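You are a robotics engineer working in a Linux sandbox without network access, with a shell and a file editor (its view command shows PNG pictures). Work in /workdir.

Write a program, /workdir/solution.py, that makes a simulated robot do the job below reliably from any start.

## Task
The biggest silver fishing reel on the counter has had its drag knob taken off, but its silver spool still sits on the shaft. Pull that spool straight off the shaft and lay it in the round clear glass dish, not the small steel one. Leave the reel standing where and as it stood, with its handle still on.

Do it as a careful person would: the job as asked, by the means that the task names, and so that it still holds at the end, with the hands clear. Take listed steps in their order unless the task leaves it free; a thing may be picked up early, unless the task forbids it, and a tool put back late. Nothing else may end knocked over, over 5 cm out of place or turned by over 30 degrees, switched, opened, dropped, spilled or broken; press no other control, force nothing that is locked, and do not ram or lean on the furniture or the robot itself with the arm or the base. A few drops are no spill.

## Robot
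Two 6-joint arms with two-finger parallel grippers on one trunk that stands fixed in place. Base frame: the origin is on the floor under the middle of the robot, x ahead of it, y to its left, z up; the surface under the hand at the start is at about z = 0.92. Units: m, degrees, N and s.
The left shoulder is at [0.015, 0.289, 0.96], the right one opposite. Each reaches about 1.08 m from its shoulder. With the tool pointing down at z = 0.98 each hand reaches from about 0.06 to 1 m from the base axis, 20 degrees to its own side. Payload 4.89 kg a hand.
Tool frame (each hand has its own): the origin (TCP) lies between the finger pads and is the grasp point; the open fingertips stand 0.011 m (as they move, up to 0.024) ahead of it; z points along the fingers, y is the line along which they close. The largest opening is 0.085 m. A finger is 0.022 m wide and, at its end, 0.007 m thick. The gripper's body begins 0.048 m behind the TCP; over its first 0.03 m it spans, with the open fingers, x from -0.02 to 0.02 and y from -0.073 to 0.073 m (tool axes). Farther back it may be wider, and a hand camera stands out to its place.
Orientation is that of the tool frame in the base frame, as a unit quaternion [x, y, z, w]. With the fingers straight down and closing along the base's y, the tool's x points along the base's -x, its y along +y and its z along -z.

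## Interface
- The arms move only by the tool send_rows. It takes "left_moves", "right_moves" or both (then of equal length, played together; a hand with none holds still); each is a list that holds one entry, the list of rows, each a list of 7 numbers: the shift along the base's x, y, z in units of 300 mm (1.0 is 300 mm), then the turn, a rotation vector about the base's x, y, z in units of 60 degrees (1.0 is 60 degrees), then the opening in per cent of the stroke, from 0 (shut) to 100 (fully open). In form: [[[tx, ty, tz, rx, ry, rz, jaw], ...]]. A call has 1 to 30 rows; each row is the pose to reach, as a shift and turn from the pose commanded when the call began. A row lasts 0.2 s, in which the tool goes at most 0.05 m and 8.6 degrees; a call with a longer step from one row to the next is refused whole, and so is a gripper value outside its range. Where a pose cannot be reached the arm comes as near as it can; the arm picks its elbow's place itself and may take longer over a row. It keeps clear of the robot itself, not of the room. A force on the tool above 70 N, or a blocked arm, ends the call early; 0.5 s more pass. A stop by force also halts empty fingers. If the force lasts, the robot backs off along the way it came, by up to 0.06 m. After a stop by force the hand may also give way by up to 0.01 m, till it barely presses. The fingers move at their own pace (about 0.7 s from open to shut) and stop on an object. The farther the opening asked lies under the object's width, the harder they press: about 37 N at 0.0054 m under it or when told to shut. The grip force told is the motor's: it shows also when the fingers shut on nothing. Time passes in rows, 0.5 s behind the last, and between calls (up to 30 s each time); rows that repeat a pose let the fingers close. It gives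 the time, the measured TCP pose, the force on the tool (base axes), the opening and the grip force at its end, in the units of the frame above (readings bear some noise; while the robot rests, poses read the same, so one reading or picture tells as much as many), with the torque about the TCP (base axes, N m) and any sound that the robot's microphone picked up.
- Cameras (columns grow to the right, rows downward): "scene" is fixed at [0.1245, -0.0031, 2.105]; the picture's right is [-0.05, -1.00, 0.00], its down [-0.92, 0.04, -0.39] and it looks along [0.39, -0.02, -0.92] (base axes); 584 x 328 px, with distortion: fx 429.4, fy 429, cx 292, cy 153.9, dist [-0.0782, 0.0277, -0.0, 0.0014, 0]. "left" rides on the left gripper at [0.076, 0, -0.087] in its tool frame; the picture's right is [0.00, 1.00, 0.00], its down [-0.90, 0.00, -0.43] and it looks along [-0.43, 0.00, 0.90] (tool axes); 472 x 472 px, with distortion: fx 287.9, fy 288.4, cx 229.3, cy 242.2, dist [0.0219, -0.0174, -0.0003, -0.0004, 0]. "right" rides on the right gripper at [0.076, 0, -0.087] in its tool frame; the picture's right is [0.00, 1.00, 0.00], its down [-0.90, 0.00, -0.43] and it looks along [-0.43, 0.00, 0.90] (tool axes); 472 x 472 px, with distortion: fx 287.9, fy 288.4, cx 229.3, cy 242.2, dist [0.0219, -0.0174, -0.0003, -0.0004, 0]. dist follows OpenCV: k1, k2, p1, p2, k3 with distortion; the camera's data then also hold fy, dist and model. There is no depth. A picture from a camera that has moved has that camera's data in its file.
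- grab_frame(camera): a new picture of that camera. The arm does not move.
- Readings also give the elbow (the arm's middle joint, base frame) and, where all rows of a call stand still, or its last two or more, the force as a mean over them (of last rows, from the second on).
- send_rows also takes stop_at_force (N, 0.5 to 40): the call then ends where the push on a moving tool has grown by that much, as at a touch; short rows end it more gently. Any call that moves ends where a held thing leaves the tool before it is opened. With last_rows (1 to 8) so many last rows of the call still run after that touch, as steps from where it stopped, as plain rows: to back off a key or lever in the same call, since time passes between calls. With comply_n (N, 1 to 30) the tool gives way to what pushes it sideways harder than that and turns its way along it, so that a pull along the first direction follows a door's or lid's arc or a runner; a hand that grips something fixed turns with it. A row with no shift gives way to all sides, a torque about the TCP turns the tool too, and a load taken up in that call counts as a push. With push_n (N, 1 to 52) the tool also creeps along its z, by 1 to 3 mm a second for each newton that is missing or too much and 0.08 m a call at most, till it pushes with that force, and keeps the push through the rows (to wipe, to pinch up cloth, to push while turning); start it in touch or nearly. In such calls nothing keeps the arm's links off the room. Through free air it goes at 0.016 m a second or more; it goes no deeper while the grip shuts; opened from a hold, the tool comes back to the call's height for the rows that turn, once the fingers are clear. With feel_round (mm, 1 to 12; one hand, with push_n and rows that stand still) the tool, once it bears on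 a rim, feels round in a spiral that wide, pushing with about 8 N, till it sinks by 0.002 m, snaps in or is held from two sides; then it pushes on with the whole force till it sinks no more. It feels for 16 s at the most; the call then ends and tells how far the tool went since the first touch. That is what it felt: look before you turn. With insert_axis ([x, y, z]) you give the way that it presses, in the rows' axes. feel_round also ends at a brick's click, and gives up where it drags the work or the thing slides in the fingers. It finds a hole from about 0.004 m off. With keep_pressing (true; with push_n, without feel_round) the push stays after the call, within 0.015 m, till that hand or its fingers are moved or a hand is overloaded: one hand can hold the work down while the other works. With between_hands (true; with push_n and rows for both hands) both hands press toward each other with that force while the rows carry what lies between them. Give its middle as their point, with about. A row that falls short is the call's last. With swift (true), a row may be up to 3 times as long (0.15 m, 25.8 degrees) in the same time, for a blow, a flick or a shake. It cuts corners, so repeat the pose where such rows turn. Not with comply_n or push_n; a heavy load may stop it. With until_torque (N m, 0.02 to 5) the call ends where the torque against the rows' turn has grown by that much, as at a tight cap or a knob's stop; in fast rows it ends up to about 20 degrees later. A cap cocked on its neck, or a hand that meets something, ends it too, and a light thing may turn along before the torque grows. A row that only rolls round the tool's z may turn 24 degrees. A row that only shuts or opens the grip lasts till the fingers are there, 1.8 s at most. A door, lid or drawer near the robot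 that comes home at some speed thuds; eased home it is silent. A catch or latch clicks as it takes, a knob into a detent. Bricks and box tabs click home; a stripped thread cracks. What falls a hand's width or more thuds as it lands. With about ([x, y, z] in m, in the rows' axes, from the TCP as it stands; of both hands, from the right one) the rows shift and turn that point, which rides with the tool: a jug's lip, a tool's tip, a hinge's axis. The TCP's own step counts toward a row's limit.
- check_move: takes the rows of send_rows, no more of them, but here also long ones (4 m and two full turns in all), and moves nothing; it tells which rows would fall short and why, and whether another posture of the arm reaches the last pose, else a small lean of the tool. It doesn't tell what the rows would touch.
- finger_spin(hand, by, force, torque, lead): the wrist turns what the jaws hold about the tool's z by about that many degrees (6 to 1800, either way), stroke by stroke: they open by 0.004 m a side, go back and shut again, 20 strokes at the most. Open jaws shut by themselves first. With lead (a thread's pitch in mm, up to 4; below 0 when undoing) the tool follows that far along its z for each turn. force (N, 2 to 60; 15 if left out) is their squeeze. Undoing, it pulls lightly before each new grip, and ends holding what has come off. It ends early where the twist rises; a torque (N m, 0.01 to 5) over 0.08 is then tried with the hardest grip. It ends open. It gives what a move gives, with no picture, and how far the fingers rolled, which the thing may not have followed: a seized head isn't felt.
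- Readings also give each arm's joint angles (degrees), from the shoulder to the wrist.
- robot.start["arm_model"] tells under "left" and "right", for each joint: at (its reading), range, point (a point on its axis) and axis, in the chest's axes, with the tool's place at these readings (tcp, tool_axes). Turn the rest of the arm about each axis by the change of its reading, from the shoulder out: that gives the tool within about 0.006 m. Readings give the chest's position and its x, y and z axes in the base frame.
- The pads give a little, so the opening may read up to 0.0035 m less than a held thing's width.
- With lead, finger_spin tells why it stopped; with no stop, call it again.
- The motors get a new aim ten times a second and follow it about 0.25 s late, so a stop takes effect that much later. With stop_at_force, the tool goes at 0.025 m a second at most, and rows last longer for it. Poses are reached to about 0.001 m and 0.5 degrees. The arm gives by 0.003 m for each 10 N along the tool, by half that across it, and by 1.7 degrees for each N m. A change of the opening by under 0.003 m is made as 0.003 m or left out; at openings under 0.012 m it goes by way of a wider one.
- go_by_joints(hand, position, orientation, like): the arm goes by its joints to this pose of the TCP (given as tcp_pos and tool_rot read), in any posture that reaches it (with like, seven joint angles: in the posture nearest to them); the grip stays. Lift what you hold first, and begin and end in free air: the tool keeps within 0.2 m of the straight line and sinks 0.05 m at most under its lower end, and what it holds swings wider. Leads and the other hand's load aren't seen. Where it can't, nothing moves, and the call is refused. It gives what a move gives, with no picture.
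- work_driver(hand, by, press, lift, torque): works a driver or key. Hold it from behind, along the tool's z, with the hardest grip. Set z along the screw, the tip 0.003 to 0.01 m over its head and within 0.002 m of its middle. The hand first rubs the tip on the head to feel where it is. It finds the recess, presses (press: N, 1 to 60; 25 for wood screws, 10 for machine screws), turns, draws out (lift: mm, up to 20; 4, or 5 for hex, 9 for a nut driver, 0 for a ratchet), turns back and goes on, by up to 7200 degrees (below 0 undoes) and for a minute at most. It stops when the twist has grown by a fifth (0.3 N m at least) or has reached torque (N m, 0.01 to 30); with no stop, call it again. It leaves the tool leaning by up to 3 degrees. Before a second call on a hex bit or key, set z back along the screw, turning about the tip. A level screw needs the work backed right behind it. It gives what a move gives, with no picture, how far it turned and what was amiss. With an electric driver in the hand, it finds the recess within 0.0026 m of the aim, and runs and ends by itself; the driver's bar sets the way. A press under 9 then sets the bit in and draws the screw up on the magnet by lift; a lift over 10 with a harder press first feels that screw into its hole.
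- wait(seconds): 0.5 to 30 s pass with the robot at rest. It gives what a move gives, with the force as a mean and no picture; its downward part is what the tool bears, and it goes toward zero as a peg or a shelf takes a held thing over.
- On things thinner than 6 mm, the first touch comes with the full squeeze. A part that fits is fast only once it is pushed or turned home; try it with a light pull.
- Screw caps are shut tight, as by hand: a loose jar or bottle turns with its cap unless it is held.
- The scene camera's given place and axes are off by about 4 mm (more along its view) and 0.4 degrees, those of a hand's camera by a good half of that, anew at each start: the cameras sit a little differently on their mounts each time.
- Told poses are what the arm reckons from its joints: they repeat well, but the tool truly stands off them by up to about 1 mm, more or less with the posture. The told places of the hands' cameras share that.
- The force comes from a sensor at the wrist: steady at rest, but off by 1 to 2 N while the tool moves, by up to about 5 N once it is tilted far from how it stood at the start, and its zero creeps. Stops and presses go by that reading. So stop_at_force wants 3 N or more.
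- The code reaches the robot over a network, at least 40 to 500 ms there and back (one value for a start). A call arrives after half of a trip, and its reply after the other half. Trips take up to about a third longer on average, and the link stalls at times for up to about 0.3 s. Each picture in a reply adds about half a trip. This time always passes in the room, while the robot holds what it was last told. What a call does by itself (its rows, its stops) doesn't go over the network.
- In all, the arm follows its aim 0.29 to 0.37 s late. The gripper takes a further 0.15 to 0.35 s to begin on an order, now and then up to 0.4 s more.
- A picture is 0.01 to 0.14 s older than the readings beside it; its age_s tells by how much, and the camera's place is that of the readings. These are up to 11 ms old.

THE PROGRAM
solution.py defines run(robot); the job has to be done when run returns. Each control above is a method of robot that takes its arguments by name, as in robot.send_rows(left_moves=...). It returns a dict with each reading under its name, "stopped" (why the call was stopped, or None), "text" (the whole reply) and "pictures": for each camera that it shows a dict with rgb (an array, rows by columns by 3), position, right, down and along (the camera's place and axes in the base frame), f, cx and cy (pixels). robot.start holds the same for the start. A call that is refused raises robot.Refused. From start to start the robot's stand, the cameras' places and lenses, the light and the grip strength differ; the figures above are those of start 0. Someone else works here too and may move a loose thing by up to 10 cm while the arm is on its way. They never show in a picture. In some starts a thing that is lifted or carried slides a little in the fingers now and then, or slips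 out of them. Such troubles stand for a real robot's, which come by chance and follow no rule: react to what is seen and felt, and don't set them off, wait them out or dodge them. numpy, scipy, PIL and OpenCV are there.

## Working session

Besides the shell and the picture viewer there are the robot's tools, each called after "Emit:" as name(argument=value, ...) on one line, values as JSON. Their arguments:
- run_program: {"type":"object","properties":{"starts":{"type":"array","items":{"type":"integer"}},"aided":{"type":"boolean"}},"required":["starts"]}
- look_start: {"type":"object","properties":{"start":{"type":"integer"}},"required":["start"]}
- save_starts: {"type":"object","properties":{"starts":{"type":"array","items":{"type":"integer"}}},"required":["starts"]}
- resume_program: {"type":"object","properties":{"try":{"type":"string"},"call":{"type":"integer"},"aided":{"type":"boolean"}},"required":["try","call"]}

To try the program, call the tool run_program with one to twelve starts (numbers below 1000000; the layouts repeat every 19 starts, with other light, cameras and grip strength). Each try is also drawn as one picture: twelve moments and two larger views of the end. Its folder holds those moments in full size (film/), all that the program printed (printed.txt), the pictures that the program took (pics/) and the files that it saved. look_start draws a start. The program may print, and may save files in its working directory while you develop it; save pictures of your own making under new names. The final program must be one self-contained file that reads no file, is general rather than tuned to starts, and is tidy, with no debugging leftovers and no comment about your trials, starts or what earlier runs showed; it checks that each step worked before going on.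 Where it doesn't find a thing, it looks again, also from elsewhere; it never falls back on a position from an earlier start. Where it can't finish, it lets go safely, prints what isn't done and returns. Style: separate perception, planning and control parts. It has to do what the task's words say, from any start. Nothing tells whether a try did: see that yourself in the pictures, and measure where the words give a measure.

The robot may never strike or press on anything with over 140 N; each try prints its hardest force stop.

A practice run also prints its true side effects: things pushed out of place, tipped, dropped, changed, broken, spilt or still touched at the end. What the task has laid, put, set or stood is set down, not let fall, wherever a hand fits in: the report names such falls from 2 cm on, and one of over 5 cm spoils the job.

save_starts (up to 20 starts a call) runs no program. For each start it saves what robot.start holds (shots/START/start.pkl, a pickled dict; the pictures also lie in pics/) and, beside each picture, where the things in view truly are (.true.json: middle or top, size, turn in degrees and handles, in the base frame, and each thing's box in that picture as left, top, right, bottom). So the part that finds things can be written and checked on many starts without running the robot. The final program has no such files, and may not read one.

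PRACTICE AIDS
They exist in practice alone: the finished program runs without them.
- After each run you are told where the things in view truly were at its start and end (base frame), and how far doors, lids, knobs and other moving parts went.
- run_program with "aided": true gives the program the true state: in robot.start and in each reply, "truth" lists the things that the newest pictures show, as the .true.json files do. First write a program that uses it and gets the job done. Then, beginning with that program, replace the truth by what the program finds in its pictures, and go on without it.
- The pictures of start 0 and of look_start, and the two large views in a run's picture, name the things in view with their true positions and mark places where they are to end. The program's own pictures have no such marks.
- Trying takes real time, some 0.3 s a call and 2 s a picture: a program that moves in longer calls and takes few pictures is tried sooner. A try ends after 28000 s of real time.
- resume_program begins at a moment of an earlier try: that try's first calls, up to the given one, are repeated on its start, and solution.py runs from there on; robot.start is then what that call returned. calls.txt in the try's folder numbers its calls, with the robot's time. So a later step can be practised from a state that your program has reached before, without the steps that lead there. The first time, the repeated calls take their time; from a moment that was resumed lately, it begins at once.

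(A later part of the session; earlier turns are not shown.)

View /tmp/a.png

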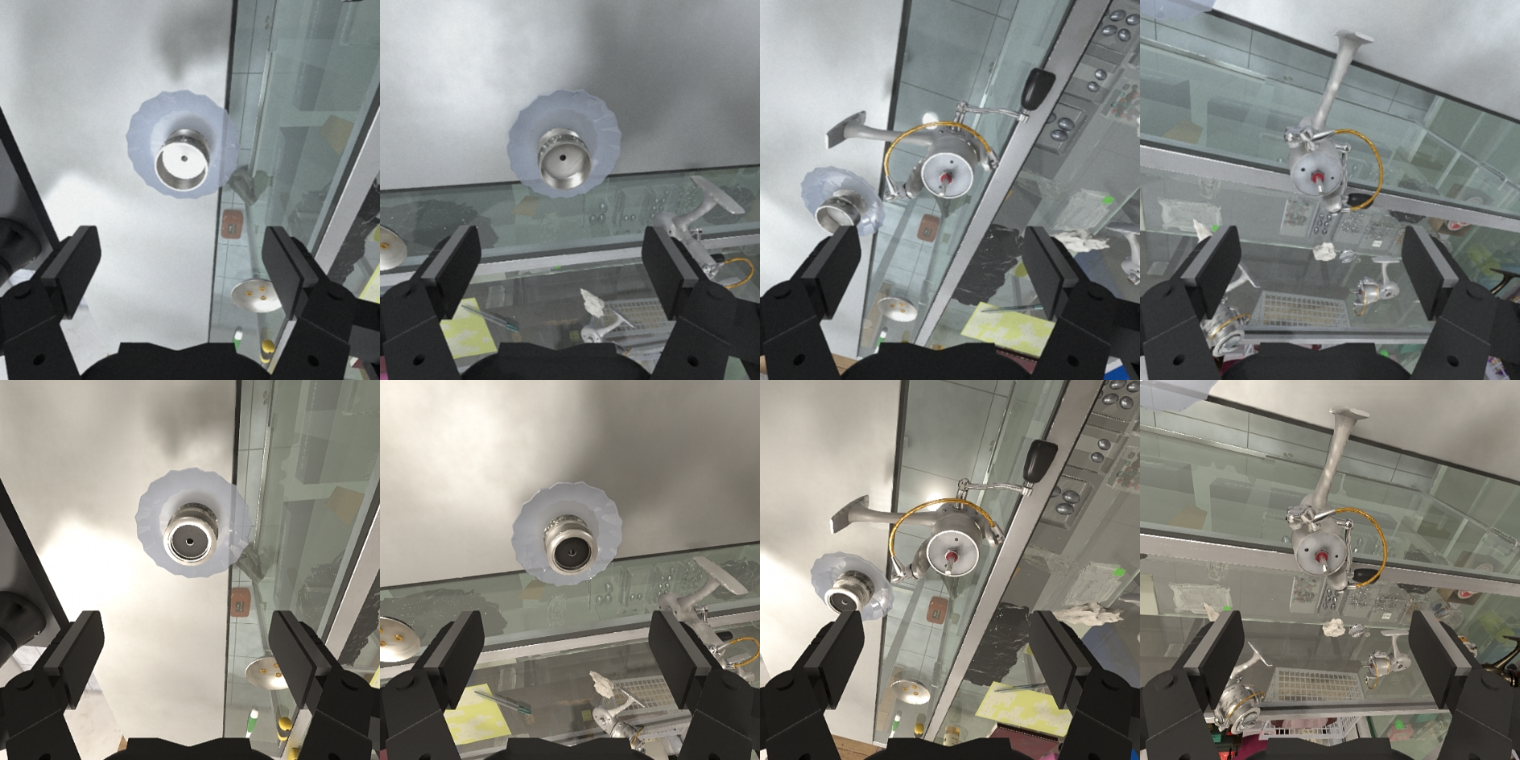

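Emit:
run_program(starts=[3001,3002,3003,3004,3005,3006,3007,3008,3009,3010,3011,3012])

```text
start 3001: the program ran to its end; ended at 90 s after 44 calls; force stops 0; side effects: none; picture: runs/018_start3001/film.png
truly, at the start (base frame, m): big reel middle [0.646, 0.075, 0.988], turned -90.0 degrees; big reel bail middle [0.67, 0.081, 1.039], turned to -0.0 degrees (shut 0.0, open 140.0); big reel drag knob middle [0.565, 0.35, 0.929], turned -90.0 degrees; big reel spool middle [0.688, 0.075, 1.033], turned -90.0 degrees; big reel rotor middle [0.688, 0.075, 1.007], turned to -4.5 degrees (shut 0.0, open 360.0); big reel handle middle [0.712, 0.098, 0.964], turned 180.0 degrees; big reel handle grip middle [0.74, 0.153, 0.97], turned to 1.5 degrees (shut 0.0, open 360.0); glass parts dish middle [0.555, -0.083, 0.93], turned -90.0 degrees; big reel screw cap middle [0.682, 0.057, 0.957], turned -1.0 degrees
truly, at the end (base frame, m): big reel middle [0.646, 0.075, 0.988], turned -90.0 degrees; big reel bail middle [0.67, 0.081, 1.039], turned to -0.0 degrees (shut 0.0, open 140.0); big reel rotor middle [0.688, 0.075, 1.007], turned to -4.3 degrees (shut 0.0, open 360.0); big reel handle middle [0.712, 0.098, 0.964], turned 180.0 degrees; big reel handle grip middle [0.74, 0.153, 0.97], turned to 1.5 degrees (shut 0.0, open 360.0); big reel screw cap middle [0.683, 0.057, 0.957], turned 0.0 degrees; toothbrush middle [0.66, -0.58, 0.928], turned -93.0 degrees; reel oil bottle cap middle [0.81, -0.49, 1.018], turned -90.0 degrees; cross screwdriver middle [0.73, -0.58, 0.932], turned -86.0 degrees; big reel drag knob middle [0.565, 0.35, 0.929], turned -90.0 degrees; brass shim washer middle [0.666, -0.354, 0.924], turned -90.0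 degrees; steel washer dish middle [0.68, -0.35, 0.927], turned -90.0 degrees; brass shim washer middle [0.692, -0.362, 0.924], turned -90.0 degrees; brass shim washer middle [0.686, -0.336, 0.924], turned -90.0 degrees; big reel spool middle [0.553, -0.084, 0.947], turned -90.0 degrees; reel oil bottle middle [0.81, -0.49, 0.971], turned -90.0 degrees
truly, parts that move: big reel bail turns from 0 (shut) to 140 (open) degrees: -0 at the start, -0 to -0 on the way, -0 at the end; big reel rotor turns from 0 (shut) to 360 (open) degrees: -4.5 at the start, -4.5 to -4.3 on the way, -4.3 at the end; big reel handle grip turns from 0 (shut) to 360 (open) degrees: 1.5 at the start, 1.5 to 1.5 on the way, 1.5 at the end; small reel bail turns from 0 (shut) to 140 (open) degrees: -0 at the start, -0 to -0 on the way, -0 at the end; small reel rotor turns from 0 (shut) to 360 (open) degrees: -1.1 at the start, -1.1 to -1.1 on the way, -1.1 at the end; stripped reel bail turns from 0 (shut) to 140 (open) degrees: -0 at the start, -0 to -0 on the way, -0 at the end
Done: the spool is in the glass dish and the reel stands as it stood.

start 3002: the program ran to its end; ended at 90 s after 44 calls; force stops 0; side effects: none; picture: runs/018_start3002/film.png
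truly, at the start (base frame, m): big reel middle [0.646, 0.025, 0.988], turned -90.0 degrees; glass parts dish middle [0.555, -0.133, 0.93], turned -90.0 degrees; big reel bail middle [0.67, 0.031, 1.039], turned to -0.0 degrees (shut 0.0, open 140.0); big reel spool middle [0.688, 0.025, 1.033], turned -90.0 degrees; big reel rotor middle [0.688, 0.025, 1.007], turned to -4.5 degrees (shut 0.0, open 360.0); big reel screw cap middle [0.682, 0.007, 0.957], turned -1.0 degrees; big reel drag knob middle [0.565, 0.3, 0.929], turned -90.0 degrees; steel washer dish middle [0.68, -0.4, 0.927], turned -90.0 degrees
truly, at the end (base frame, m): big reel middle [0.646, 0.024, 0.988], turned -90.0 degrees; big reel bail middle [0.67, 0.03, 1.039], turned to -0.0 degrees (shut 0.0, open 140.0); big reel rotor middle [0.689, 0.024, 1.007], turned to -4.3 degrees (shut 0.0, open 360.0); big reel handle grip middle [0.74, 0.102, 0.97], turned to 1.5 degrees (shut 0.0, open 360.0); big reel handle middle [0.712, 0.047, 0.964], turned 180.0 degrees; big reel screw cap middle [0.683, 0.006, 0.957], turned 0.0 degrees; toothbrush middle [0.66, -0.63, 0.928], turned -93.0 degrees; big reel drag knob middle [0.565, 0.3, 0.929], turned -90.0 degrees; reel oil bottle cap middle [0.81, -0.54, 1.018], turned -90.0 degrees; brass shim washer middle [0.666, -0.404, 0.924], turned -90.0 degrees; steel washer dish middle [0.68, -0.4, 0.927], turned -90.0 degrees; brass shim washer middle [0.692, -0.412, 0.924], turned -90.0 degrees; brass shim washer middle [0.686, -0.386, 0.924], turned -90.0 degrees; cross screwdriver middle [0.73, -0.63, 0.932], turned -86.0 degrees; reel oil bottle middle [0.81, -0.54, 0.971], turned -90.0 degrees
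truly, parts that move: big reel bail turns from 0 (shut) to 140 (open) degrees: -0 at the start, -0 to -0 on the way, -0 at the end; big reel rotor turns from 0 (shut) to 360 (open) degrees: -4.5 at the start, -4.5 to -4.3 on the way, -4.3 at the end; big reel handle grip turns from 0 (shut) to 360 (open) degrees: 1.5 at the start, 1.5 to 1.5 on the way, 1.5 at the end; small reel bail turns from 0 (shut) to 140 (open) degrees: -0 at the start, -0 to -0 on the way, -0 at the end; small reel rotor turns from 0 (shut) to 360 (open) degrees: -1.1 at the start, -1.1 to -1.1 on the way, -1.1 at the end; stripped reel bail turns from 0 (shut) to 140 (open) degrees: -0 at the start, -0 to -0 on the way, -0 at the end
Done: the spool is in the glass dish and the reel stands as it stood.

start 3003: the program ran to its end; ended at 84 s after 44 calls; force stops 0; side effects: none; picture: runs/018_start3003/film.png
truly, at the start (base frame, m): big reel middle [0.696, 0.075, 0.988], turned -90.0 degrees; big reel bail middle [0.72, 0.081, 1.039], turned to -0.0 degrees (shut 0.0, open 140.0); big reel drag knob middle [0.615, 0.35, 0.929], turned -90.0 degrees; big reel spool middle [0.738, 0.075, 1.033], turned -90.0 degrees; big reel rotor middle [0.738, 0.075, 1.007], turned to -4.5 degrees (shut 0.0, open 360.0); big reel handle middle [0.762, 0.098, 0.964], turned 180.0 degrees; big reel handle grip middle [0.79, 0.153, 0.97], turned to 1.5 degrees (shut 0.0, open 360.0); big reel screw cap middle [0.732, 0.057, 0.957], turned -1.0 degrees; glass parts dish middle [0.605, -0.083, 0.93], turned -90.0 degrees
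truly, at the end (base frame, m): big reel middle [0.696, 0.074, 0.988], turned -90.0 degrees; big reel bail middle [0.72, 0.08, 1.039], turned to -0.0 degrees (shut 0.0, open 140.0); big reel rotor middle [0.739, 0.074, 1.007], turned to -4.2 degrees (shut 0.0, open 360.0); big reel handle middle [0.762, 0.097, 0.964], turned 180.0 degrees; big reel handle grip middle [0.79, 0.152, 0.97], turned to 1.5 degrees (shut 0.0, open 360.0); big reel screw cap middle [0.733, 0.056, 0.957], turned 0.0 degrees; toothbrush middle [0.71, -0.58, 0.928], turned -93.0 degrees; big reel drag knob middle [0.615, 0.35, 0.929], turned -90.0 degrees; big reel spool middle [0.605, -0.083, 0.947], turned -90.0 degrees; reel oil bottle cap middle [0.86, -0.49, 1.018], turned -90.0 degrees; brass shim washer middle [0.716, -0.354, 0.924], turned -90.0 degrees; cross screwdriver middle [0.78, -0.58, 0.932], turned -86.0 degrees; steel washer dish middle [0.73, -0.35, 0.927], turned -90.0 degrees
truly, parts that move: big reel bail turns from 0 (shut) to 140 (open) degrees: -0 at the start, -0 to -0 on the way, -0 at the end; big reel rotor turns from 0 (shut) to 360 (open) degrees: -4.5 at the start, -4.5 to -4.2 on the way, -4.2 at the end; big reel handle grip turns from 0 (shut) to 360 (open) degrees: 1.5 at the start, 1.5 to 1.5 on the way, 1.5 at the end; small reel bail turns from 0 (shut) to 140 (open) degrees: -0 at the start, -0 to -0 on the way, -0 at the end; small reel rotor turns from 0 (shut) to 360 (open) degrees: -1.1 at the start, -1.1 to -1.1 on the way, -1.1 at the end; stripped reel bail turns from 0 (shut) to 140 (open) degrees: -0 at the start, -0 to -0 on the way, -0 at the end
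Done: the spool is in the glass dish and the reel stands as it stood.

start 3004: the program ran to its end; ended at 99 s after 44 calls; force stops 0; side effects: none; picture: runs/018_start3004/film.png
truly, at the start (base frame, m): big reel middle [0.646, 0.075, 0.988], turned -90.0 degrees; big reel bail middle [0.67, 0.081, 1.039], turned to -0.0 degrees (shut 0.0, open 140.0); big reel spool middle [0.688, 0.075, 1.033], turned -90.0 degrees; glass parts dish middle [0.555, -0.083, 0.93], turned -90.0 degrees; big reel rotor middle [0.688, 0.075, 1.007], turned to -4.5 degrees (shut 0.0, open 360.0)
truly, at the end (base frame, m): big reel middle [0.646, 0.075, 0.988], turned -90.0 degrees; big reel bail middle [0.67, 0.081, 1.039], turned to -0.0 degrees (shut 0.0, open 140.0); big reel rotor middle [0.688, 0.075, 1.007], turned to -4.3 degrees (shut 0.0, open 360.0); big reel handle middle [0.712, 0.098, 0.964], turned 180.0 degrees; big reel handle grip middle [0.739, 0.153, 0.97], turned to 1.5 degrees (shut 0.0, open 360.0); big reel screw cap middle [0.682, 0.057, 0.957], turned 0.0 degrees; toothbrush middle [0.66, -0.58, 0.928], turned -93.0 degrees; reel oil bottle cap middle [0.81, -0.49, 1.018], turned -90.0 degrees; cross screwdriver middle [0.73, -0.58, 0.932], turned -86.0 degrees; big reel drag knob middle [0.565, 0.35, 0.929], turned -90.0 degrees; brass shim washer middle [0.666, -0.354, 0.924], turned -90.0 degrees; steel washer dish middle [0.68, -0.35, 0.927], turned -90.0 degrees; brass shim washer middle [0.692, -0.362, 0.924], turned -90.0 degrees; big reel spool middle [0.553, -0.08, 0.947], turned -90.0 degrees; brass shim washer middle [0.686, -0.336, 0.924], turned -90.0 degrees; reel oil bottle middle [0.81, -0.49, 0.971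], turned -90.0 degrees
truly, parts that move: big reel bail turns from 0 (shut) to 140 (open) degrees: -0 at the start, -0 to -0 on the way, -0 at the end; big reel rotor turns from 0 (shut) to 360 (open) degrees: -4.5 at the start, -4.5 to -4.3 on the way, -4.3 at the end; big reel handle grip turns from 0 (shut) to 360 (open) degrees: 1.5 at the start, 1.5 to 1.5 on the way, 1.5 at the end; small reel bail turns from 0 (shut) to 140 (open) degrees: -0 at the start, -0 to -0 on the way, -0 at the end; small reel rotor turns from 0 (shut) to 360 (open) degrees: -1.1 at the start, -1.1 to -1.1 on the way, -1.1 at the end; stripped reel bail turns from 0 (shut) to 140 (open) degrees: -0 at the start, -0 to -0 on the way, -0 at the end
Done: the spool is in the glass dish and the reel stands as it stood.

start 3005: the program ran to its end; ended at 85 s after 44 calls; force stops 0; side effects: none; picture: runs/018_start3005/film.png
truly, at the start (base frame, m): big reel middle [0.646, 0.025, 0.988], turned -90.0 degrees; big reel drag knob middle [0.565, 0.3, 0.929], turned -90.0 degrees; big reel bail middle [0.67, 0.031, 1.039], turned to -0.0 degrees (shut 0.0, open 140.0); big reel spool middle [0.688, 0.025, 1.033], turned -90.0 degrees; glass parts dish middle [0.555, -0.133, 0.93], turned -90.0 degrees; big reel handle grip middle [0.74, 0.103, 0.97], turned to 1.5 degrees (shut 0.0, open 360.0); big reel rotor middle [0.688, 0.025, 1.007], turned to -4.5 degrees (shut 0.0, open 360.0); big reel handle middle [0.712, 0.048, 0.964], turned 180.0 degrees; big reel screw cap middle [0.682, 0.007, 0.957], turned -1.0 degrees; stripped reel drag knob middle [0.887, 0.151, 0.927], turned -55.0 degrees; spool washer middle [0.899, 0.176, 0.92], turned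 -90.0 degrees; stripped reel spool middle [0.91, 0.384, 0.938], turned -70.0 degrees; crumpled tissue middle [0.88, 0.106, 0.928]; steel washer dish middle [0.68, -0.4, 0.927], turned -90.0 degrees
truly, at the end (base frame, m): big reel middle [0.646, 0.025, 0.988], turned -90.0 degrees; big reel bail middle [0.67, 0.031, 1.039], turned to -0.0 degrees (shut 0.0, open 140.0); big reel rotor middle [0.688, 0.025, 1.007], turned to -4.3 degrees (shut 0.0, open 360.0); big reel handle grip middle [0.74, 0.103, 0.97], turned to 1.5 degrees (shut 0.0, open 360.0); big reel handle middle [0.712, 0.048, 0.964], turned 180.0 degrees; big reel screw cap middle [0.683, 0.007, 0.957], turned 0.0 degrees; toothbrush middle [0.66, -0.63, 0.928], turned -93.0 degrees; big reel drag knob middle [0.565, 0.3, 0.929], turned -90.0 degrees; reel oil bottle cap middle [0.81, -0.54, 1.018], turned -90.0 degrees; brass shim washer middle [0.666, -0.404, 0.924], turned -90.0 degrees; steel washer dish middle [0.68, -0.4, 0.927], turned -90.0 degrees; brass shim washer middle [0.692, -0.412, 0.924], turned -90.0 degrees; brass shim washer middle [0.686, -0.386, 0.924], turned -90.0 degrees; cross screwdriver middle [0.73, -0.63, 0.932], turned -86.0 degrees; reel oil bottle middle [0.81, -0.54, 0.971], turned -90.0 degrees
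truly, parts that move: big reel bail turns from 0 (shut) to 140 (open) degrees: -0 at the start, -0 to -0 on the way, -0 at the end; big reel handle grip turns from 0 (shut) to 360 (open) degrees: 1.5 at the start, 1.5 to 1.5 on the way, 1.5 at the end; big reel rotor turns from 0 (shut) to 360 (open) degrees: -4.5 at the start, -4.5 to -4.3 on the way, -4.3 at the end; small reel bail turns from 0 (shut) to 140 (open) degrees: -0 at the start, -0 to -0 on the way, -0 at the end; small reel rotor turns from 0 (shut) to 360 (open) degrees: -1.1 at the start, -1.1 to -1.1 on the way, -1.1 at the end; stripped reel bail turns from 0 (shut) to 140 (open) degrees: -0 at the start, -0 to -0 on the way, -0 at the end; big reel handle drive turns from 0 (shut) to 360 (open) degrees: -0.8 at the start, -0.8 to -0.8 on the way, -0.8 at the end
Done: the spool is in the glass dish and the reel stands as it stood.

start 3006: the program ran to its end; ended at 90 s after 45 calls; force stops 0; side effects: none; picture: runs/018_start3006/film.png
truly, at the start (base frame, m): big reel middle [0.696, 0.075, 0.988], turned -90.0 degrees; glass parts dish middle [0.605, -0.083, 0.93], turned -90.0 degrees; big reel bail middle [0.72, 0.081, 1.039], turned to -0.0 degrees (shut 0.0, open 140.0); big reel spool middle [0.738, 0.075, 1.033], turned -90.0 degrees; big reel drag knob middle [0.615, 0.35, 0.929], turned -90.0 degrees; big reel rotor middle [0.738, 0.075, 1.007], turned to -4.5 degrees (shut 0.0, open 360.0)
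truly, at the end (base frame, m): big reel middle [0.696, 0.075, 0.988], turned -90.0 degrees; big reel bail middle [0.72, 0.081, 1.039], turned to -0.0 degrees (shut 0.0, open 140.0); big reel rotor middle [0.738, 0.075, 1.007], turned to -4.3 degrees (shut 0.0, open 360.0); big reel handle middle [0.762, 0.097, 0.964], turned 180.0 degrees; big reel handle grip middle [0.79, 0.153, 0.97], turned to 1.5 degrees (shut 0.0, open 360.0); big reel screw cap middle [0.733, 0.056, 0.957], turned 0.0 degrees; toothbrush middle [0.71, -0.58, 0.928], turned -93.0 degrees; big reel drag knob middle [0.615, 0.35, 0.929], turned -90.0 degrees; big reel spool middle [0.607, -0.085, 0.947], turned -93.0 degrees; reel oil bottle cap middle [0.86, -0.49, 1.018], turned -90.0 degrees; cross screwdriver middle [0.78, -0.58, 0.932], turned -86.0 degrees; steel washer dish middle [0.73, -0.35, 0.927], turned -90.0 degrees
truly, parts that move: big reel bail turns from 0 (shut) to 140 (open) degrees: -0 at the start, -0 to -0 on the way, -0 at the end; big reel rotor turns from 0 (shut) to 360 (open) degrees: -4.5 at the start, -4.5 to -4.3 on the way, -4.3 at the end; big reel handle grip turns from 0 (shut) to 360 (open) degrees: 1.5 at the start, 1.5 to 1.5 on the way, 1.5 at the end; small reel bail turns from 0 (shut) to 140 (open) degrees: -0 at the start, -0 to -0 on the way, -0 at the end; small reel rotor turns from 0 (shut) to 360 (open) degrees: -1.1 at the start, -1.1 to -1.1 on the way, -1.1 at the end; stripped reel bail turns from 0 (shut) to 140 (open) degrees: -0 at the start, -0 to -0 on the way, -0 at the end
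Done: the spool is in the glass dish and the reel stands as it stood.

start 3007: the program ran to its end; ended at 85 s after 44 calls; force stops 0; side effects: none; picture: runs/018_start3007/film.png
truly, at the start (base frame, m): big reel middle [0.646, 0.075, 0.988], turned -90.0 degrees; glass parts dish middle [0.555, -0.083, 0.93], turned -90.0 degrees; big reel bail middle [0.67, 0.081, 1.039], turned to -0.0 degrees (shut 0.0, open 140.0); big reel spool middle [0.688, 0.075, 1.033], turned -90.0 degrees; big reel drag knob middle [0.565, 0.35, 0.929], turned -90.0 degrees; big reel rotor middle [0.688, 0.075, 1.007], turned to -4.5 degrees (shut 0.0, open 360.0); big reel screw cap middle [0.682, 0.057, 0.957], turned -1.0 degrees; brass shim washer middle [0.686, -0.336, 0.924], turned -90.0 degrees; steel washer dish middle [0.68, -0.35, 0.927], turned -90.0 degrees; big reel handle middle [0.712, 0.098, 0.964], turned 180.0 degrees
truly, at the end (base frame, m): big reel middle [0.646, 0.075, 0.988], turned -90.0 degrees; big reel bail middle [0.67, 0.081, 1.039], turned to -0.0 degrees (shut 0.0, open 140.0); big reel rotor middle [0.688, 0.075, 1.007], turned to -4.3 degrees (shut 0.0, open 360.0); big reel handle middle [0.712, 0.098, 0.964], turned 180.0 degrees; big reel handle grip middle [0.74, 0.153, 0.97], turned to 1.5 degrees (shut 0.0, open 360.0); big reel screw cap middle [0.682, 0.057, 0.957], turned 0.0 degrees; toothbrush middle [0.66, -0.58, 0.928], turned -93.0 degrees; reel oil bottle cap middle [0.81, -0.49, 1.018], turned -90.0 degrees; cross screwdriver middle [0.73, -0.58, 0.932], turned -86.0 degrees; big reel drag knob middle [0.565, 0.35, 0.929], turned -90.0 degrees; brass shim washer middle [0.666, -0.354, 0.924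], turned -90.0 degrees; steel washer dish middle [0.68, -0.35, 0.927], turned -90.0 degrees; brass shim washer middle [0.692, -0.362, 0.924], turned -90.0 degrees; brass shim washer middle [0.686, -0.336, 0.924], turned -90.0 degrees; big reel spool middle [0.555, -0.085, 0.947], turned -90.0 degrees; reel oil bottle middle [0.81, -0.49, 0.971], turned -90.0 degrees
truly, parts that move: big reel bail turns from 0 (shut) to 140 (open) degrees: -0 at the start, -0 to -0 on the way, -0 at the end; big reel rotor turns from 0 (shut) to 360 (open) degrees: -4.5 at the start, -4.5 to -4.3 on the way, -4.3 at the end; big reel handle grip turns from 0 (shut) to 360 (open) degrees: 1.5 at the start, 1.5 to 1.5 on the way, 1.5 at the end; small reel bail turns from 0 (shut) to 140 (open) degrees: -0 at the start, -0 to -0 on the way, -0 at the end; small reel rotor turns from 0 (shut) to 360 (open) degrees: -1.1 at the start, -1.1 to -1.1 on the way, -1.1 at the end; stripped reel bail turns from 0 (shut) to 140 (open) degrees: -0 at the start, -0 to -0 on the way, -0 at the end
Done: the spool is in the glass dish and the reel stands as it stood.

start 3008: the program ran to its end; ended at 94 s after 44 calls; force stops 0; side effects: none; picture: runs/018_start3008/film.png
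truly, at the start (base frame, m): big reel middle [0.646, 0.025, 0.988], turned -90.0 degrees; glass parts dish middle [0.555, -0.133, 0.93], turned -90.0 degrees; big reel bail middle [0.67, 0.031, 1.039], turned to -0.0 degrees (shut 0.0, open 140.0); big reel drag knob middle [0.565, 0.3, 0.929], turned -90.0 degrees; big reel spool middle [0.688, 0.025, 1.033], turned -90.0 degrees; brass shim washer middle [0.666, -0.404, 0.924], turned -90.0 degrees; brass shim washer middle [0.686, -0.386, 0.924], turned -90.0 degrees; steel washer dish middle [0.68, -0.4, 0.927], turned -90.0 degrees; big reel rotor middle [0.688, 0.025, 1.007], turned to -4.5 degrees (shut 0.0, open 360.0); big reel screw cap middle [0.682, 0.007, 0.957], turned -1.0 degrees; big reel handle middle [0.712, 0.048, 0.964], turned 180.0 degrees; big reel handle grip middle [0.74, 0.103, 0.97], turned to 1.5 degrees (shut 0.0, open 360.0)
truly, at the end (base frame, m): big reel middle [0.646, 0.025, 0.988], turned -90.0 degrees; big reel bail middle [0.67, 0.031, 1.039], turned to -0.0 degrees (shut 0.0, open 140.0); big reel rotor middle [0.688, 0.025, 1.007], turned to -4.3 degrees (shut 0.0, open 360.0); big reel handle grip middle [0.74, 0.103, 0.97], turned to 1.5 degrees (shut 0.0, open 360.0); big reel handle middle [0.712, 0.048, 0.964], turned 180.0 degrees; toothbrush middle [0.66, -0.63, 0.928], turned -93.0 degrees; big reel screw cap middle [0.682, 0.007, 0.957], turned 0.0 degrees; big reel drag knob middle [0.565, 0.3, 0.929], turned -90.0 degrees; reel oil bottle cap middle [0.81, -0.54, 1.018], turned -90.0 degrees; brass shim washer middle [0.666, -0.404, 0.924], turned -90.0 degrees; steel washer dish middle [0.68, -0.4, 0.927], turned -90.0 degrees; brass shim washer middle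 [0.692, -0.412, 0.924], turned -90.0 degrees; brass shim washer middle [0.686, -0.386, 0.924], turned -90.0 degrees; cross screwdriver middle [0.73, -0.63, 0.932], turned -86.0 degrees; reel oil bottle middle [0.81, -0.54, 0.971], turned -90.0 degrees
truly, parts that move: big reel bail turns from 0 (shut) to 140 (open) degrees: -0 at the start, -0 to -0 on the way, -0 at the end; big reel rotor turns from 0 (shut) to 360 (open) degrees: -4.5 at the start, -4.5 to -4.3 on the way, -4.3 at the end; big reel handle grip turns from 0 (shut) to 360 (open) degrees: 1.5 at the start, 1.5 to 1.5 on the way, 1.5 at the end; small reel bail turns from 0 (shut) to 140 (open) degrees: -0 at the start, -0 to -0 on the way, -0 at the end; small reel rotor turns from 0 (shut) to 360 (open) degrees: -1.1 at the start, -1.1 to -1.1 on the way, -1.1 at the end; stripped reel bail turns from 0 (shut) to 140 (open) degrees: -0 at the start, -0 to -0 on the way, -0 at the end
Done: the spool is in the glass dish and the reel stands as it stood.

start 3009: the program ran to its end; ended at 88 s after 44 calls; force stops 0; side effects: none; picture: runs/018_start3009/film.png
truly, at the start (base frame, m): big reel middle [0.696, 0.075, 0.988], turned -90.0 degrees; glass parts dish middle [0.605, -0.083, 0.93], turned -90.0 degrees; brass shim washer middle [0.716, -0.354, 0.924], turned -90.0 degrees; brass shim washer middle [0.736, -0.336, 0.924], turned -90.0 degrees; steel washer dish middle [0.73, -0.35, 0.927], turned -90.0 degrees; brass shim washer middle [0.742, -0.362, 0.924], turned -90.0 degrees; big reel bail middle [0.72, 0.081, 1.039], turned to -0.0 degrees (shut 0.0, open 140.0); big reel drag knob middle [0.615, 0.35, 0.929], turned -90.0 degrees; big reel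 spool middle [0.738, 0.075, 1.033], turned -90.0 degrees; big reel rotor middle [0.738, 0.075, 1.007], turned to -4.5 degrees (shut 0.0, open 360.0); big reel screw cap middle [0.732, 0.057, 0.957], turned -1.0 degrees
truly, at the end (base frame, m): big reel middle [0.696, 0.075, 0.988], turned -90.0 degrees; big reel bail middle [0.72, 0.081, 1.039], turned to -0.0 degrees (shut 0.0, open 140.0); big reel rotor middle [0.738, 0.075, 1.007], turned to -4.4 degrees (shut 0.0, open 360.0); big reel handle middle [0.762, 0.098, 0.964], turned 180.0 degrees; big reel handle grip middle [0.79, 0.153, 0.97], turned to 1.5 degrees (shut 0.0, open 360.0); big reel screw cap middle [0.732, 0.057, 0.957], turned 0.0 degrees; toothbrush middle [0.71, -0.58, 0.928], turned -93.0 degrees; big reel drag knob middle [0.615, 0.35, 0.929], turned -90.0 degrees; big reel spool middle [0.603, -0.084, 0.947], turned -90.0 degrees; reel oil bottle cap middle [0.86, -0.49, 1.018], turned -90.0 degrees; brass shim washer middle [0.716, -0.354, 0.924], turned -90.0 degrees; cross screwdriver middle [0.78, -0.58, 0.932], turned -86.0 degrees; steel washer dish middle [0.73, -0.35, 0.927], turned -90.0 degrees; brass shim washer middle [0.742, -0.362, 0.924], turned -90.0 degrees
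truly, parts that move: big reel bail turns from 0 (shut) to 140 (open) degrees: -0 at the start, -0 to -0 on the way, -0 at the end; big reel rotor turns from 0 (shut) to 360 (open) degrees: -4.5 at the start, -4.5 to -4.4 on the way, -4.4 at the end; big reel handle grip turns from 0 (shut) to 360 (open) degrees: 1.5 at the start, 1.5 to 1.5 on the way, 1.5 at the end; small reel bail turns from 0 (shut) to 140 (open) degrees: -0 at the start, -0 to -0 on the way, -0 at the end; small reel rotor turns from 0 (shut) to 360 (open) degrees: -1.1 at the start, -1.1 to -1.1 on the way, -1.1 at the end; stripped reel bail turns from 0 (shut) to 140 (open) degrees: -0 at the start, -0 to -0 on the way, -0 at the end
Done: the spool is in the glass dish and the reel stands as it stood.

start 3010: the program ran to its end; ended at 88 s after 44 calls; force stops 0; side effects: none; picture: runs/018_start3010/film.png
truly, at the start (base frame, m): big reel middle [0.646, 0.075, 0.988], turned -90.0 degrees; big reel bail middle [0.67, 0.081, 1.039], turned to -0.0 degrees (shut 0.0, open 140.0); big reel spool middle [0.688, 0.075, 1.033], turned -90.0 degrees; big reel rotor middle [0.688, 0.075, 1.007], turned to -4.5 degrees (shut 0.0, open 360.0); big reel drag knob middle [0.565, 0.35, 0.929], turned -90.0 degrees; big reel handle middle [0.712, 0.098, 0.964], turned 180.0 degrees; big reel handle grip middle [0.74, 0.153, 0.97], turned to 1.5 degrees (shut 0.0, open 360.0); glass parts dish middle [0.555, -0.083, 0.93], turned -90.0 degrees; big reel screw cap middle [0.682, 0.057, 0.957], turned -1.0 degrees; brass shim washer middle [0.666, -0.354, 0.924], turned -90.0 degrees; brass shim washer middle [0.686, -0.336, 0.924], turned -90.0 degrees; steel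 washer dish middle [0.68, -0.35, 0.927], turned -90.0 degrees; brass shim washer middle [0.692, -0.362, 0.924], turned -90.0 degrees
truly, at the end (base frame, m): big reel middle [0.646, 0.074, 0.988], turned -90.0 degrees; big reel bail middle [0.67, 0.08, 1.039], turned to -0.0 degrees (shut 0.0, open 140.0); big reel rotor middle [0.689, 0.074, 1.007], turned to -4.3 degrees (shut 0.0, open 360.0); big reel handle middle [0.712, 0.097, 0.964], turned 180.0 degrees; big reel handle grip middle [0.74, 0.152, 0.97], turned to 1.5 degrees (shut 0.0, open 360.0); big reel screw cap middle [0.683, 0.056, 0.957], turned 0.0 degrees; toothbrush middle [0.66, -0.58, 0.928], turned -93.0 degrees; reel oil bottle cap middle [0.81, -0.49, 1.018], turned -90.0 degrees; cross screwdriver middle [0.73, -0.58, 0.932], turned -86.0 degrees; big reel drag knob middle [0.565, 0.35, 0.929], turned -90.0 degrees; brass shim washer middle [0.666, -0.354, 0.924], turned -90.0 degrees; steel washer dish middle [0.68, -0.35, 0.927], turned -90.0 degrees; brass shim washer middle [0.692, -0.362, 0.924], turned -90.0 degrees; big reel spool middle [0.552, -0.081, 0.947], turned -87.0 degrees; brass shim washer middle [0.686, -0.336, 0.924], turned -90.0 degrees; reel oil bottle middle [0.81, -0.49, 0.971], turned -90.0 degrees
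truly, parts that move: big reel bail turns from 0 (shut) to 140 (open) degrees: -0 at the start, -0 to -0 on the way, -0 at the end; big reel rotor turns from 0 (shut) to 360 (open) degrees: -4.5 at the start, -4.5 to -4.3 on the way, -4.3 at the end; big reel handle grip turns from 0 (shut) to 360 (open) degrees: 1.5 at the start, 1.5 to 1.5 on the way, 1.5 at the end; small reel bail turns from 0 (shut) to 140 (open) degrees: -0 at the start, -0 to -0 on the way, -0 at the end; small reel rotor turns from 0 (shut) to 360 (open) degrees: -1.1 at the start, -1.1 to -1.1 on the way, -1.1 at the end; stripped reel bail turns from 0 (shut) to 140 (open) degrees: -0 at the start, -0 to -0 on the way, -0 at the end
Done: the spool is in the glass dish and the reel stands as it stood.

start 3011: the program ran to its end; ended at 83 s after 44 calls; force stops 0; side effects: none; picture: runs/018_start3011/film.png
truly, at the start (base frame, m): big reel middle [0.646, 0.025, 0.988], turned -90.0 degrees; big reel bail middle [0.67, 0.031, 1.039], turned to -0.0 degrees (shut 0.0, open 140.0); big reel spool middle [0.688, 0.025, 1.033], turned -90.0 degrees; big reel drag knob middle [0.565, 0.3, 0.929], turned -90.0 degrees; big reel rotor middle [0.688, 0.025, 1.007], turned to -4.5 degrees (shut 0.0, open 360.0); big reel handle middle [0.712, 0.048, 0.964], turned 180.0 degrees; big reel handle grip middle [0.74, 0.103, 0.97], turned to 1.5 degrees (shut 0.0, open 360.0); glass parts dish middle [0.555, -0.133, 0.93], turned -90.0 degrees; big reel screw cap middle [0.682, 0.007, 0.957], turned -1.0 degrees; brass shim washer middle [0.666, -0.404, 0.924], turned -90.0 degrees; brass shim washer middle [0.686, -0.386, 0.924], turned -90.0 degrees; steel washer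 dish middle [0.68, -0.4, 0.927], turned -90.0 degrees; brass shim washer middle [0.692, -0.412, 0.924], turned -90.0 degrees
truly, at the end (base frame, m): big reel middle [0.646, 0.024, 0.988], turned -90.0 degrees; big reel bail middle [0.67, 0.031, 1.039], turned to -0.0 degrees (shut 0.0, open 140.0); big reel rotor middle [0.688, 0.024, 1.007], turned to -4.3 degrees (shut 0.0, open 360.0); big reel handle grip middle [0.74, 0.102, 0.97], turned to 1.5 degrees (shut 0.0, open 360.0); big reel handle middle [0.712, 0.047, 0.964], turned 180.0 degrees; toothbrush middle [0.66, -0.63, 0.928], turned -93.0 degrees; big reel screw cap middle [0.683, 0.006, 0.957], turned 0.0 degrees; big reel drag knob middle [0.565, 0.3, 0.929], turned -90.0 degrees; reel oil bottle cap middle [0.81, -0.54, 1.018], turned -90.0 degrees; brass shim washer middle [0.666, -0.404, 0.924], turned -90.0 degrees; steel washer dish middle [0.68, -0.4, 0.927], turned -90.0 degrees; brass shim washer middle [0.692, -0.412, 0.924], turned -90.0 degrees; brass shim washer middle [0.686, -0.386, 0.924], turned -90.0 degrees; cross screwdriver middle [0.73, -0.63, 0.932], turned -86.0 degrees; reel oil bottle middle [0.81, -0.54, 0.971], turned -90.0 degrees
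truly, parts that move: big reel bail turns from 0 (shut) to 140 (open) degrees: -0 at the start, -0 to -0 on the way, -0 at the end; big reel rotor turns from 0 (shut) to 360 (open) degrees: -4.5 at the start, -4.5 to -4.3 on the way, -4.3 at the end; big reel handle grip turns from 0 (shut) to 360 (open) degrees: 1.5 at the start, 1.5 to 1.5 on the way, 1.5 at the end; small reel bail turns from 0 (shut) to 140 (open) degrees: -0 at the start, -0 to -0 on the way, -0 at the end; small reel rotor turns from 0 (shut) to 360 (open) degrees: -1.1 at the start, -1.1 to -1.1 on the way, -1.1 at the end; stripped reel bail turns from 0 (shut) to 140 (open) degrees: -0 at the start, -0 to -0 on the way, -0 at the end
Done: the spool is in the glass dish and the reel stands as it stood.

start 3012: the program ran to its end; ended at 84 s after 44 calls; force stops 0; side effects: none; picture: runs/018_start3012/film.png
truly, at the start (base frame, m): big reel middle [0.696, 0.075, 0.988], turned -90.0 degrees; big reel drag knob middle [0.615, 0.35, 0.929], turned -90.0 degrees; big reel bail middle [0.72, 0.081, 1.039], turned to -0.0 degrees (shut 0.0, open 140.0); big reel spool middle [0.738, 0.075, 1.033], turned -90.0 degrees; big reel rotor middle [0.738, 0.075, 1.007], turned to -4.5 degrees (shut 0.0, open 360.0); big reel handle middle [0.762, 0.098, 0.964], turned 180.0 degrees; big reel handle grip middle [0.79, 0.153, 0.97], turned to 1.5 degrees (shut 0.0, open 360.0); big reel screw cap middle [0.732, 0.057, 0.957], turned -1.0 degrees; glass parts dish middle [0.605, -0.083, 0.93], turned -90.0 degrees
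truly, at the end (base frame, m): big reel middle [0.696, 0.075, 0.988], turned -90.0 degrees; big reel bail middle [0.72, 0.081, 1.039], turned to -0.0 degrees (shut 0.0, open 140.0); big reel rotor middle [0.738, 0.075, 1.007], turned to -4.3 degrees (shut 0.0, open 360.0); big reel handle middle [0.762, 0.098, 0.964], turned 180.0 degrees; big reel handle grip middle [0.789, 0.153, 0.97], turned to 1.5 degrees (shut 0.0, open 360.0); big reel screw cap middle [0.732, 0.057, 0.957], turned 0.0 degrees; toothbrush middle [0.71, -0.58, 0.928], turned -93.0 degrees; big reel spool middle [0.605, -0.082, 0.947], turned -90.0 degrees; reel oil bottle cap middle [0.86, -0.49, 1.018], turned -90.0 degrees; brass shim washer middle [0.716, -0.354, 0.924], turned -90.0 degrees; cross screwdriver middle [0.78, -0.58, 0.932], turned -86.0 degrees; steel washer dish middle [0.73, -0.35, 0.927], turned -90.0 degrees
truly, parts that move: big reel bail turns from 0 (shut) to 140 (open) degrees: -0 at the start, -0 to -0 on the way, -0 at the end; big reel rotor turns from 0 (shut) to 360 (open) degrees: -4.5 at the start, -4.5 to -4.3 on the way, -4.3 at the end; big reel handle grip turns from 0 (shut) to 360 (open) degrees: 1.5 at the start, 1.5 to 1.5 on the way, 1.5 at the end; small reel bail turns from 0 (shut) to 140 (open) degrees: -0 at the start, -0 to -0 on the way, -0 at the end; small reel rotor turns from 0 (shut) to 360 (open) degrees: -1.1 at the start, -1.1 to -1.1 on the way, -1.1 at the end; stripped reel bail turns from 0 (shut) to 140 (open) degrees: -0 at the start, -0 to -0 on the way, -0 at the end
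Done: the spool is in the glass dish and the reel stands as it stood.
```

```bash
cd /workdir; md5sum solution.py; python3 - <<'E'
import cv2,glob,numpy as np
T=[]
for d in sorted(glob.glob('runs/01[78]_*')):
    f=sorted(glob.glob(d+'/pics/*left.png'))[-3]
    t=cv2.resize(cv2.imread(f)[70:290,120:340],(220,220)); cv2.putText(t,d.split('start')[1],(4,18),0,.6,(0,0,255),2); T.append(t)
cv2.imwrite('/tmp/a.png',np.vstack([np.hstack(T[i:i+6]) for i in range(0,24,6)]))
E
cat runs/01[78]_*/printed.txt | sort | uniq -c
```

```text
bafe811595b887ff5748b1c65ebb3589  solution.py
     24 Done: the spool is in the glass dish and the reel stands as it stood.
      1 Looking again: the spool slipped out of the fingers.
```

View /tmp/a.png

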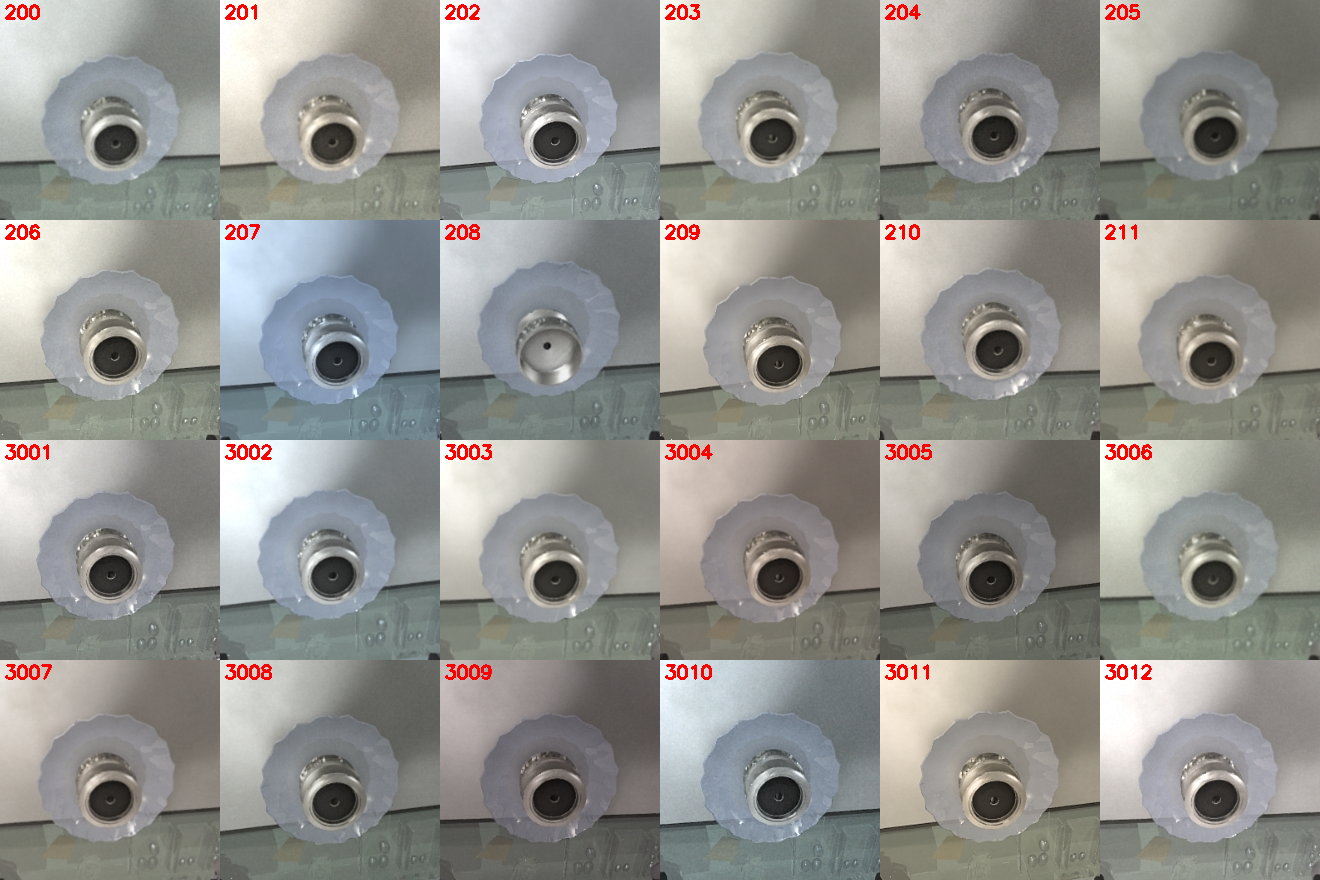

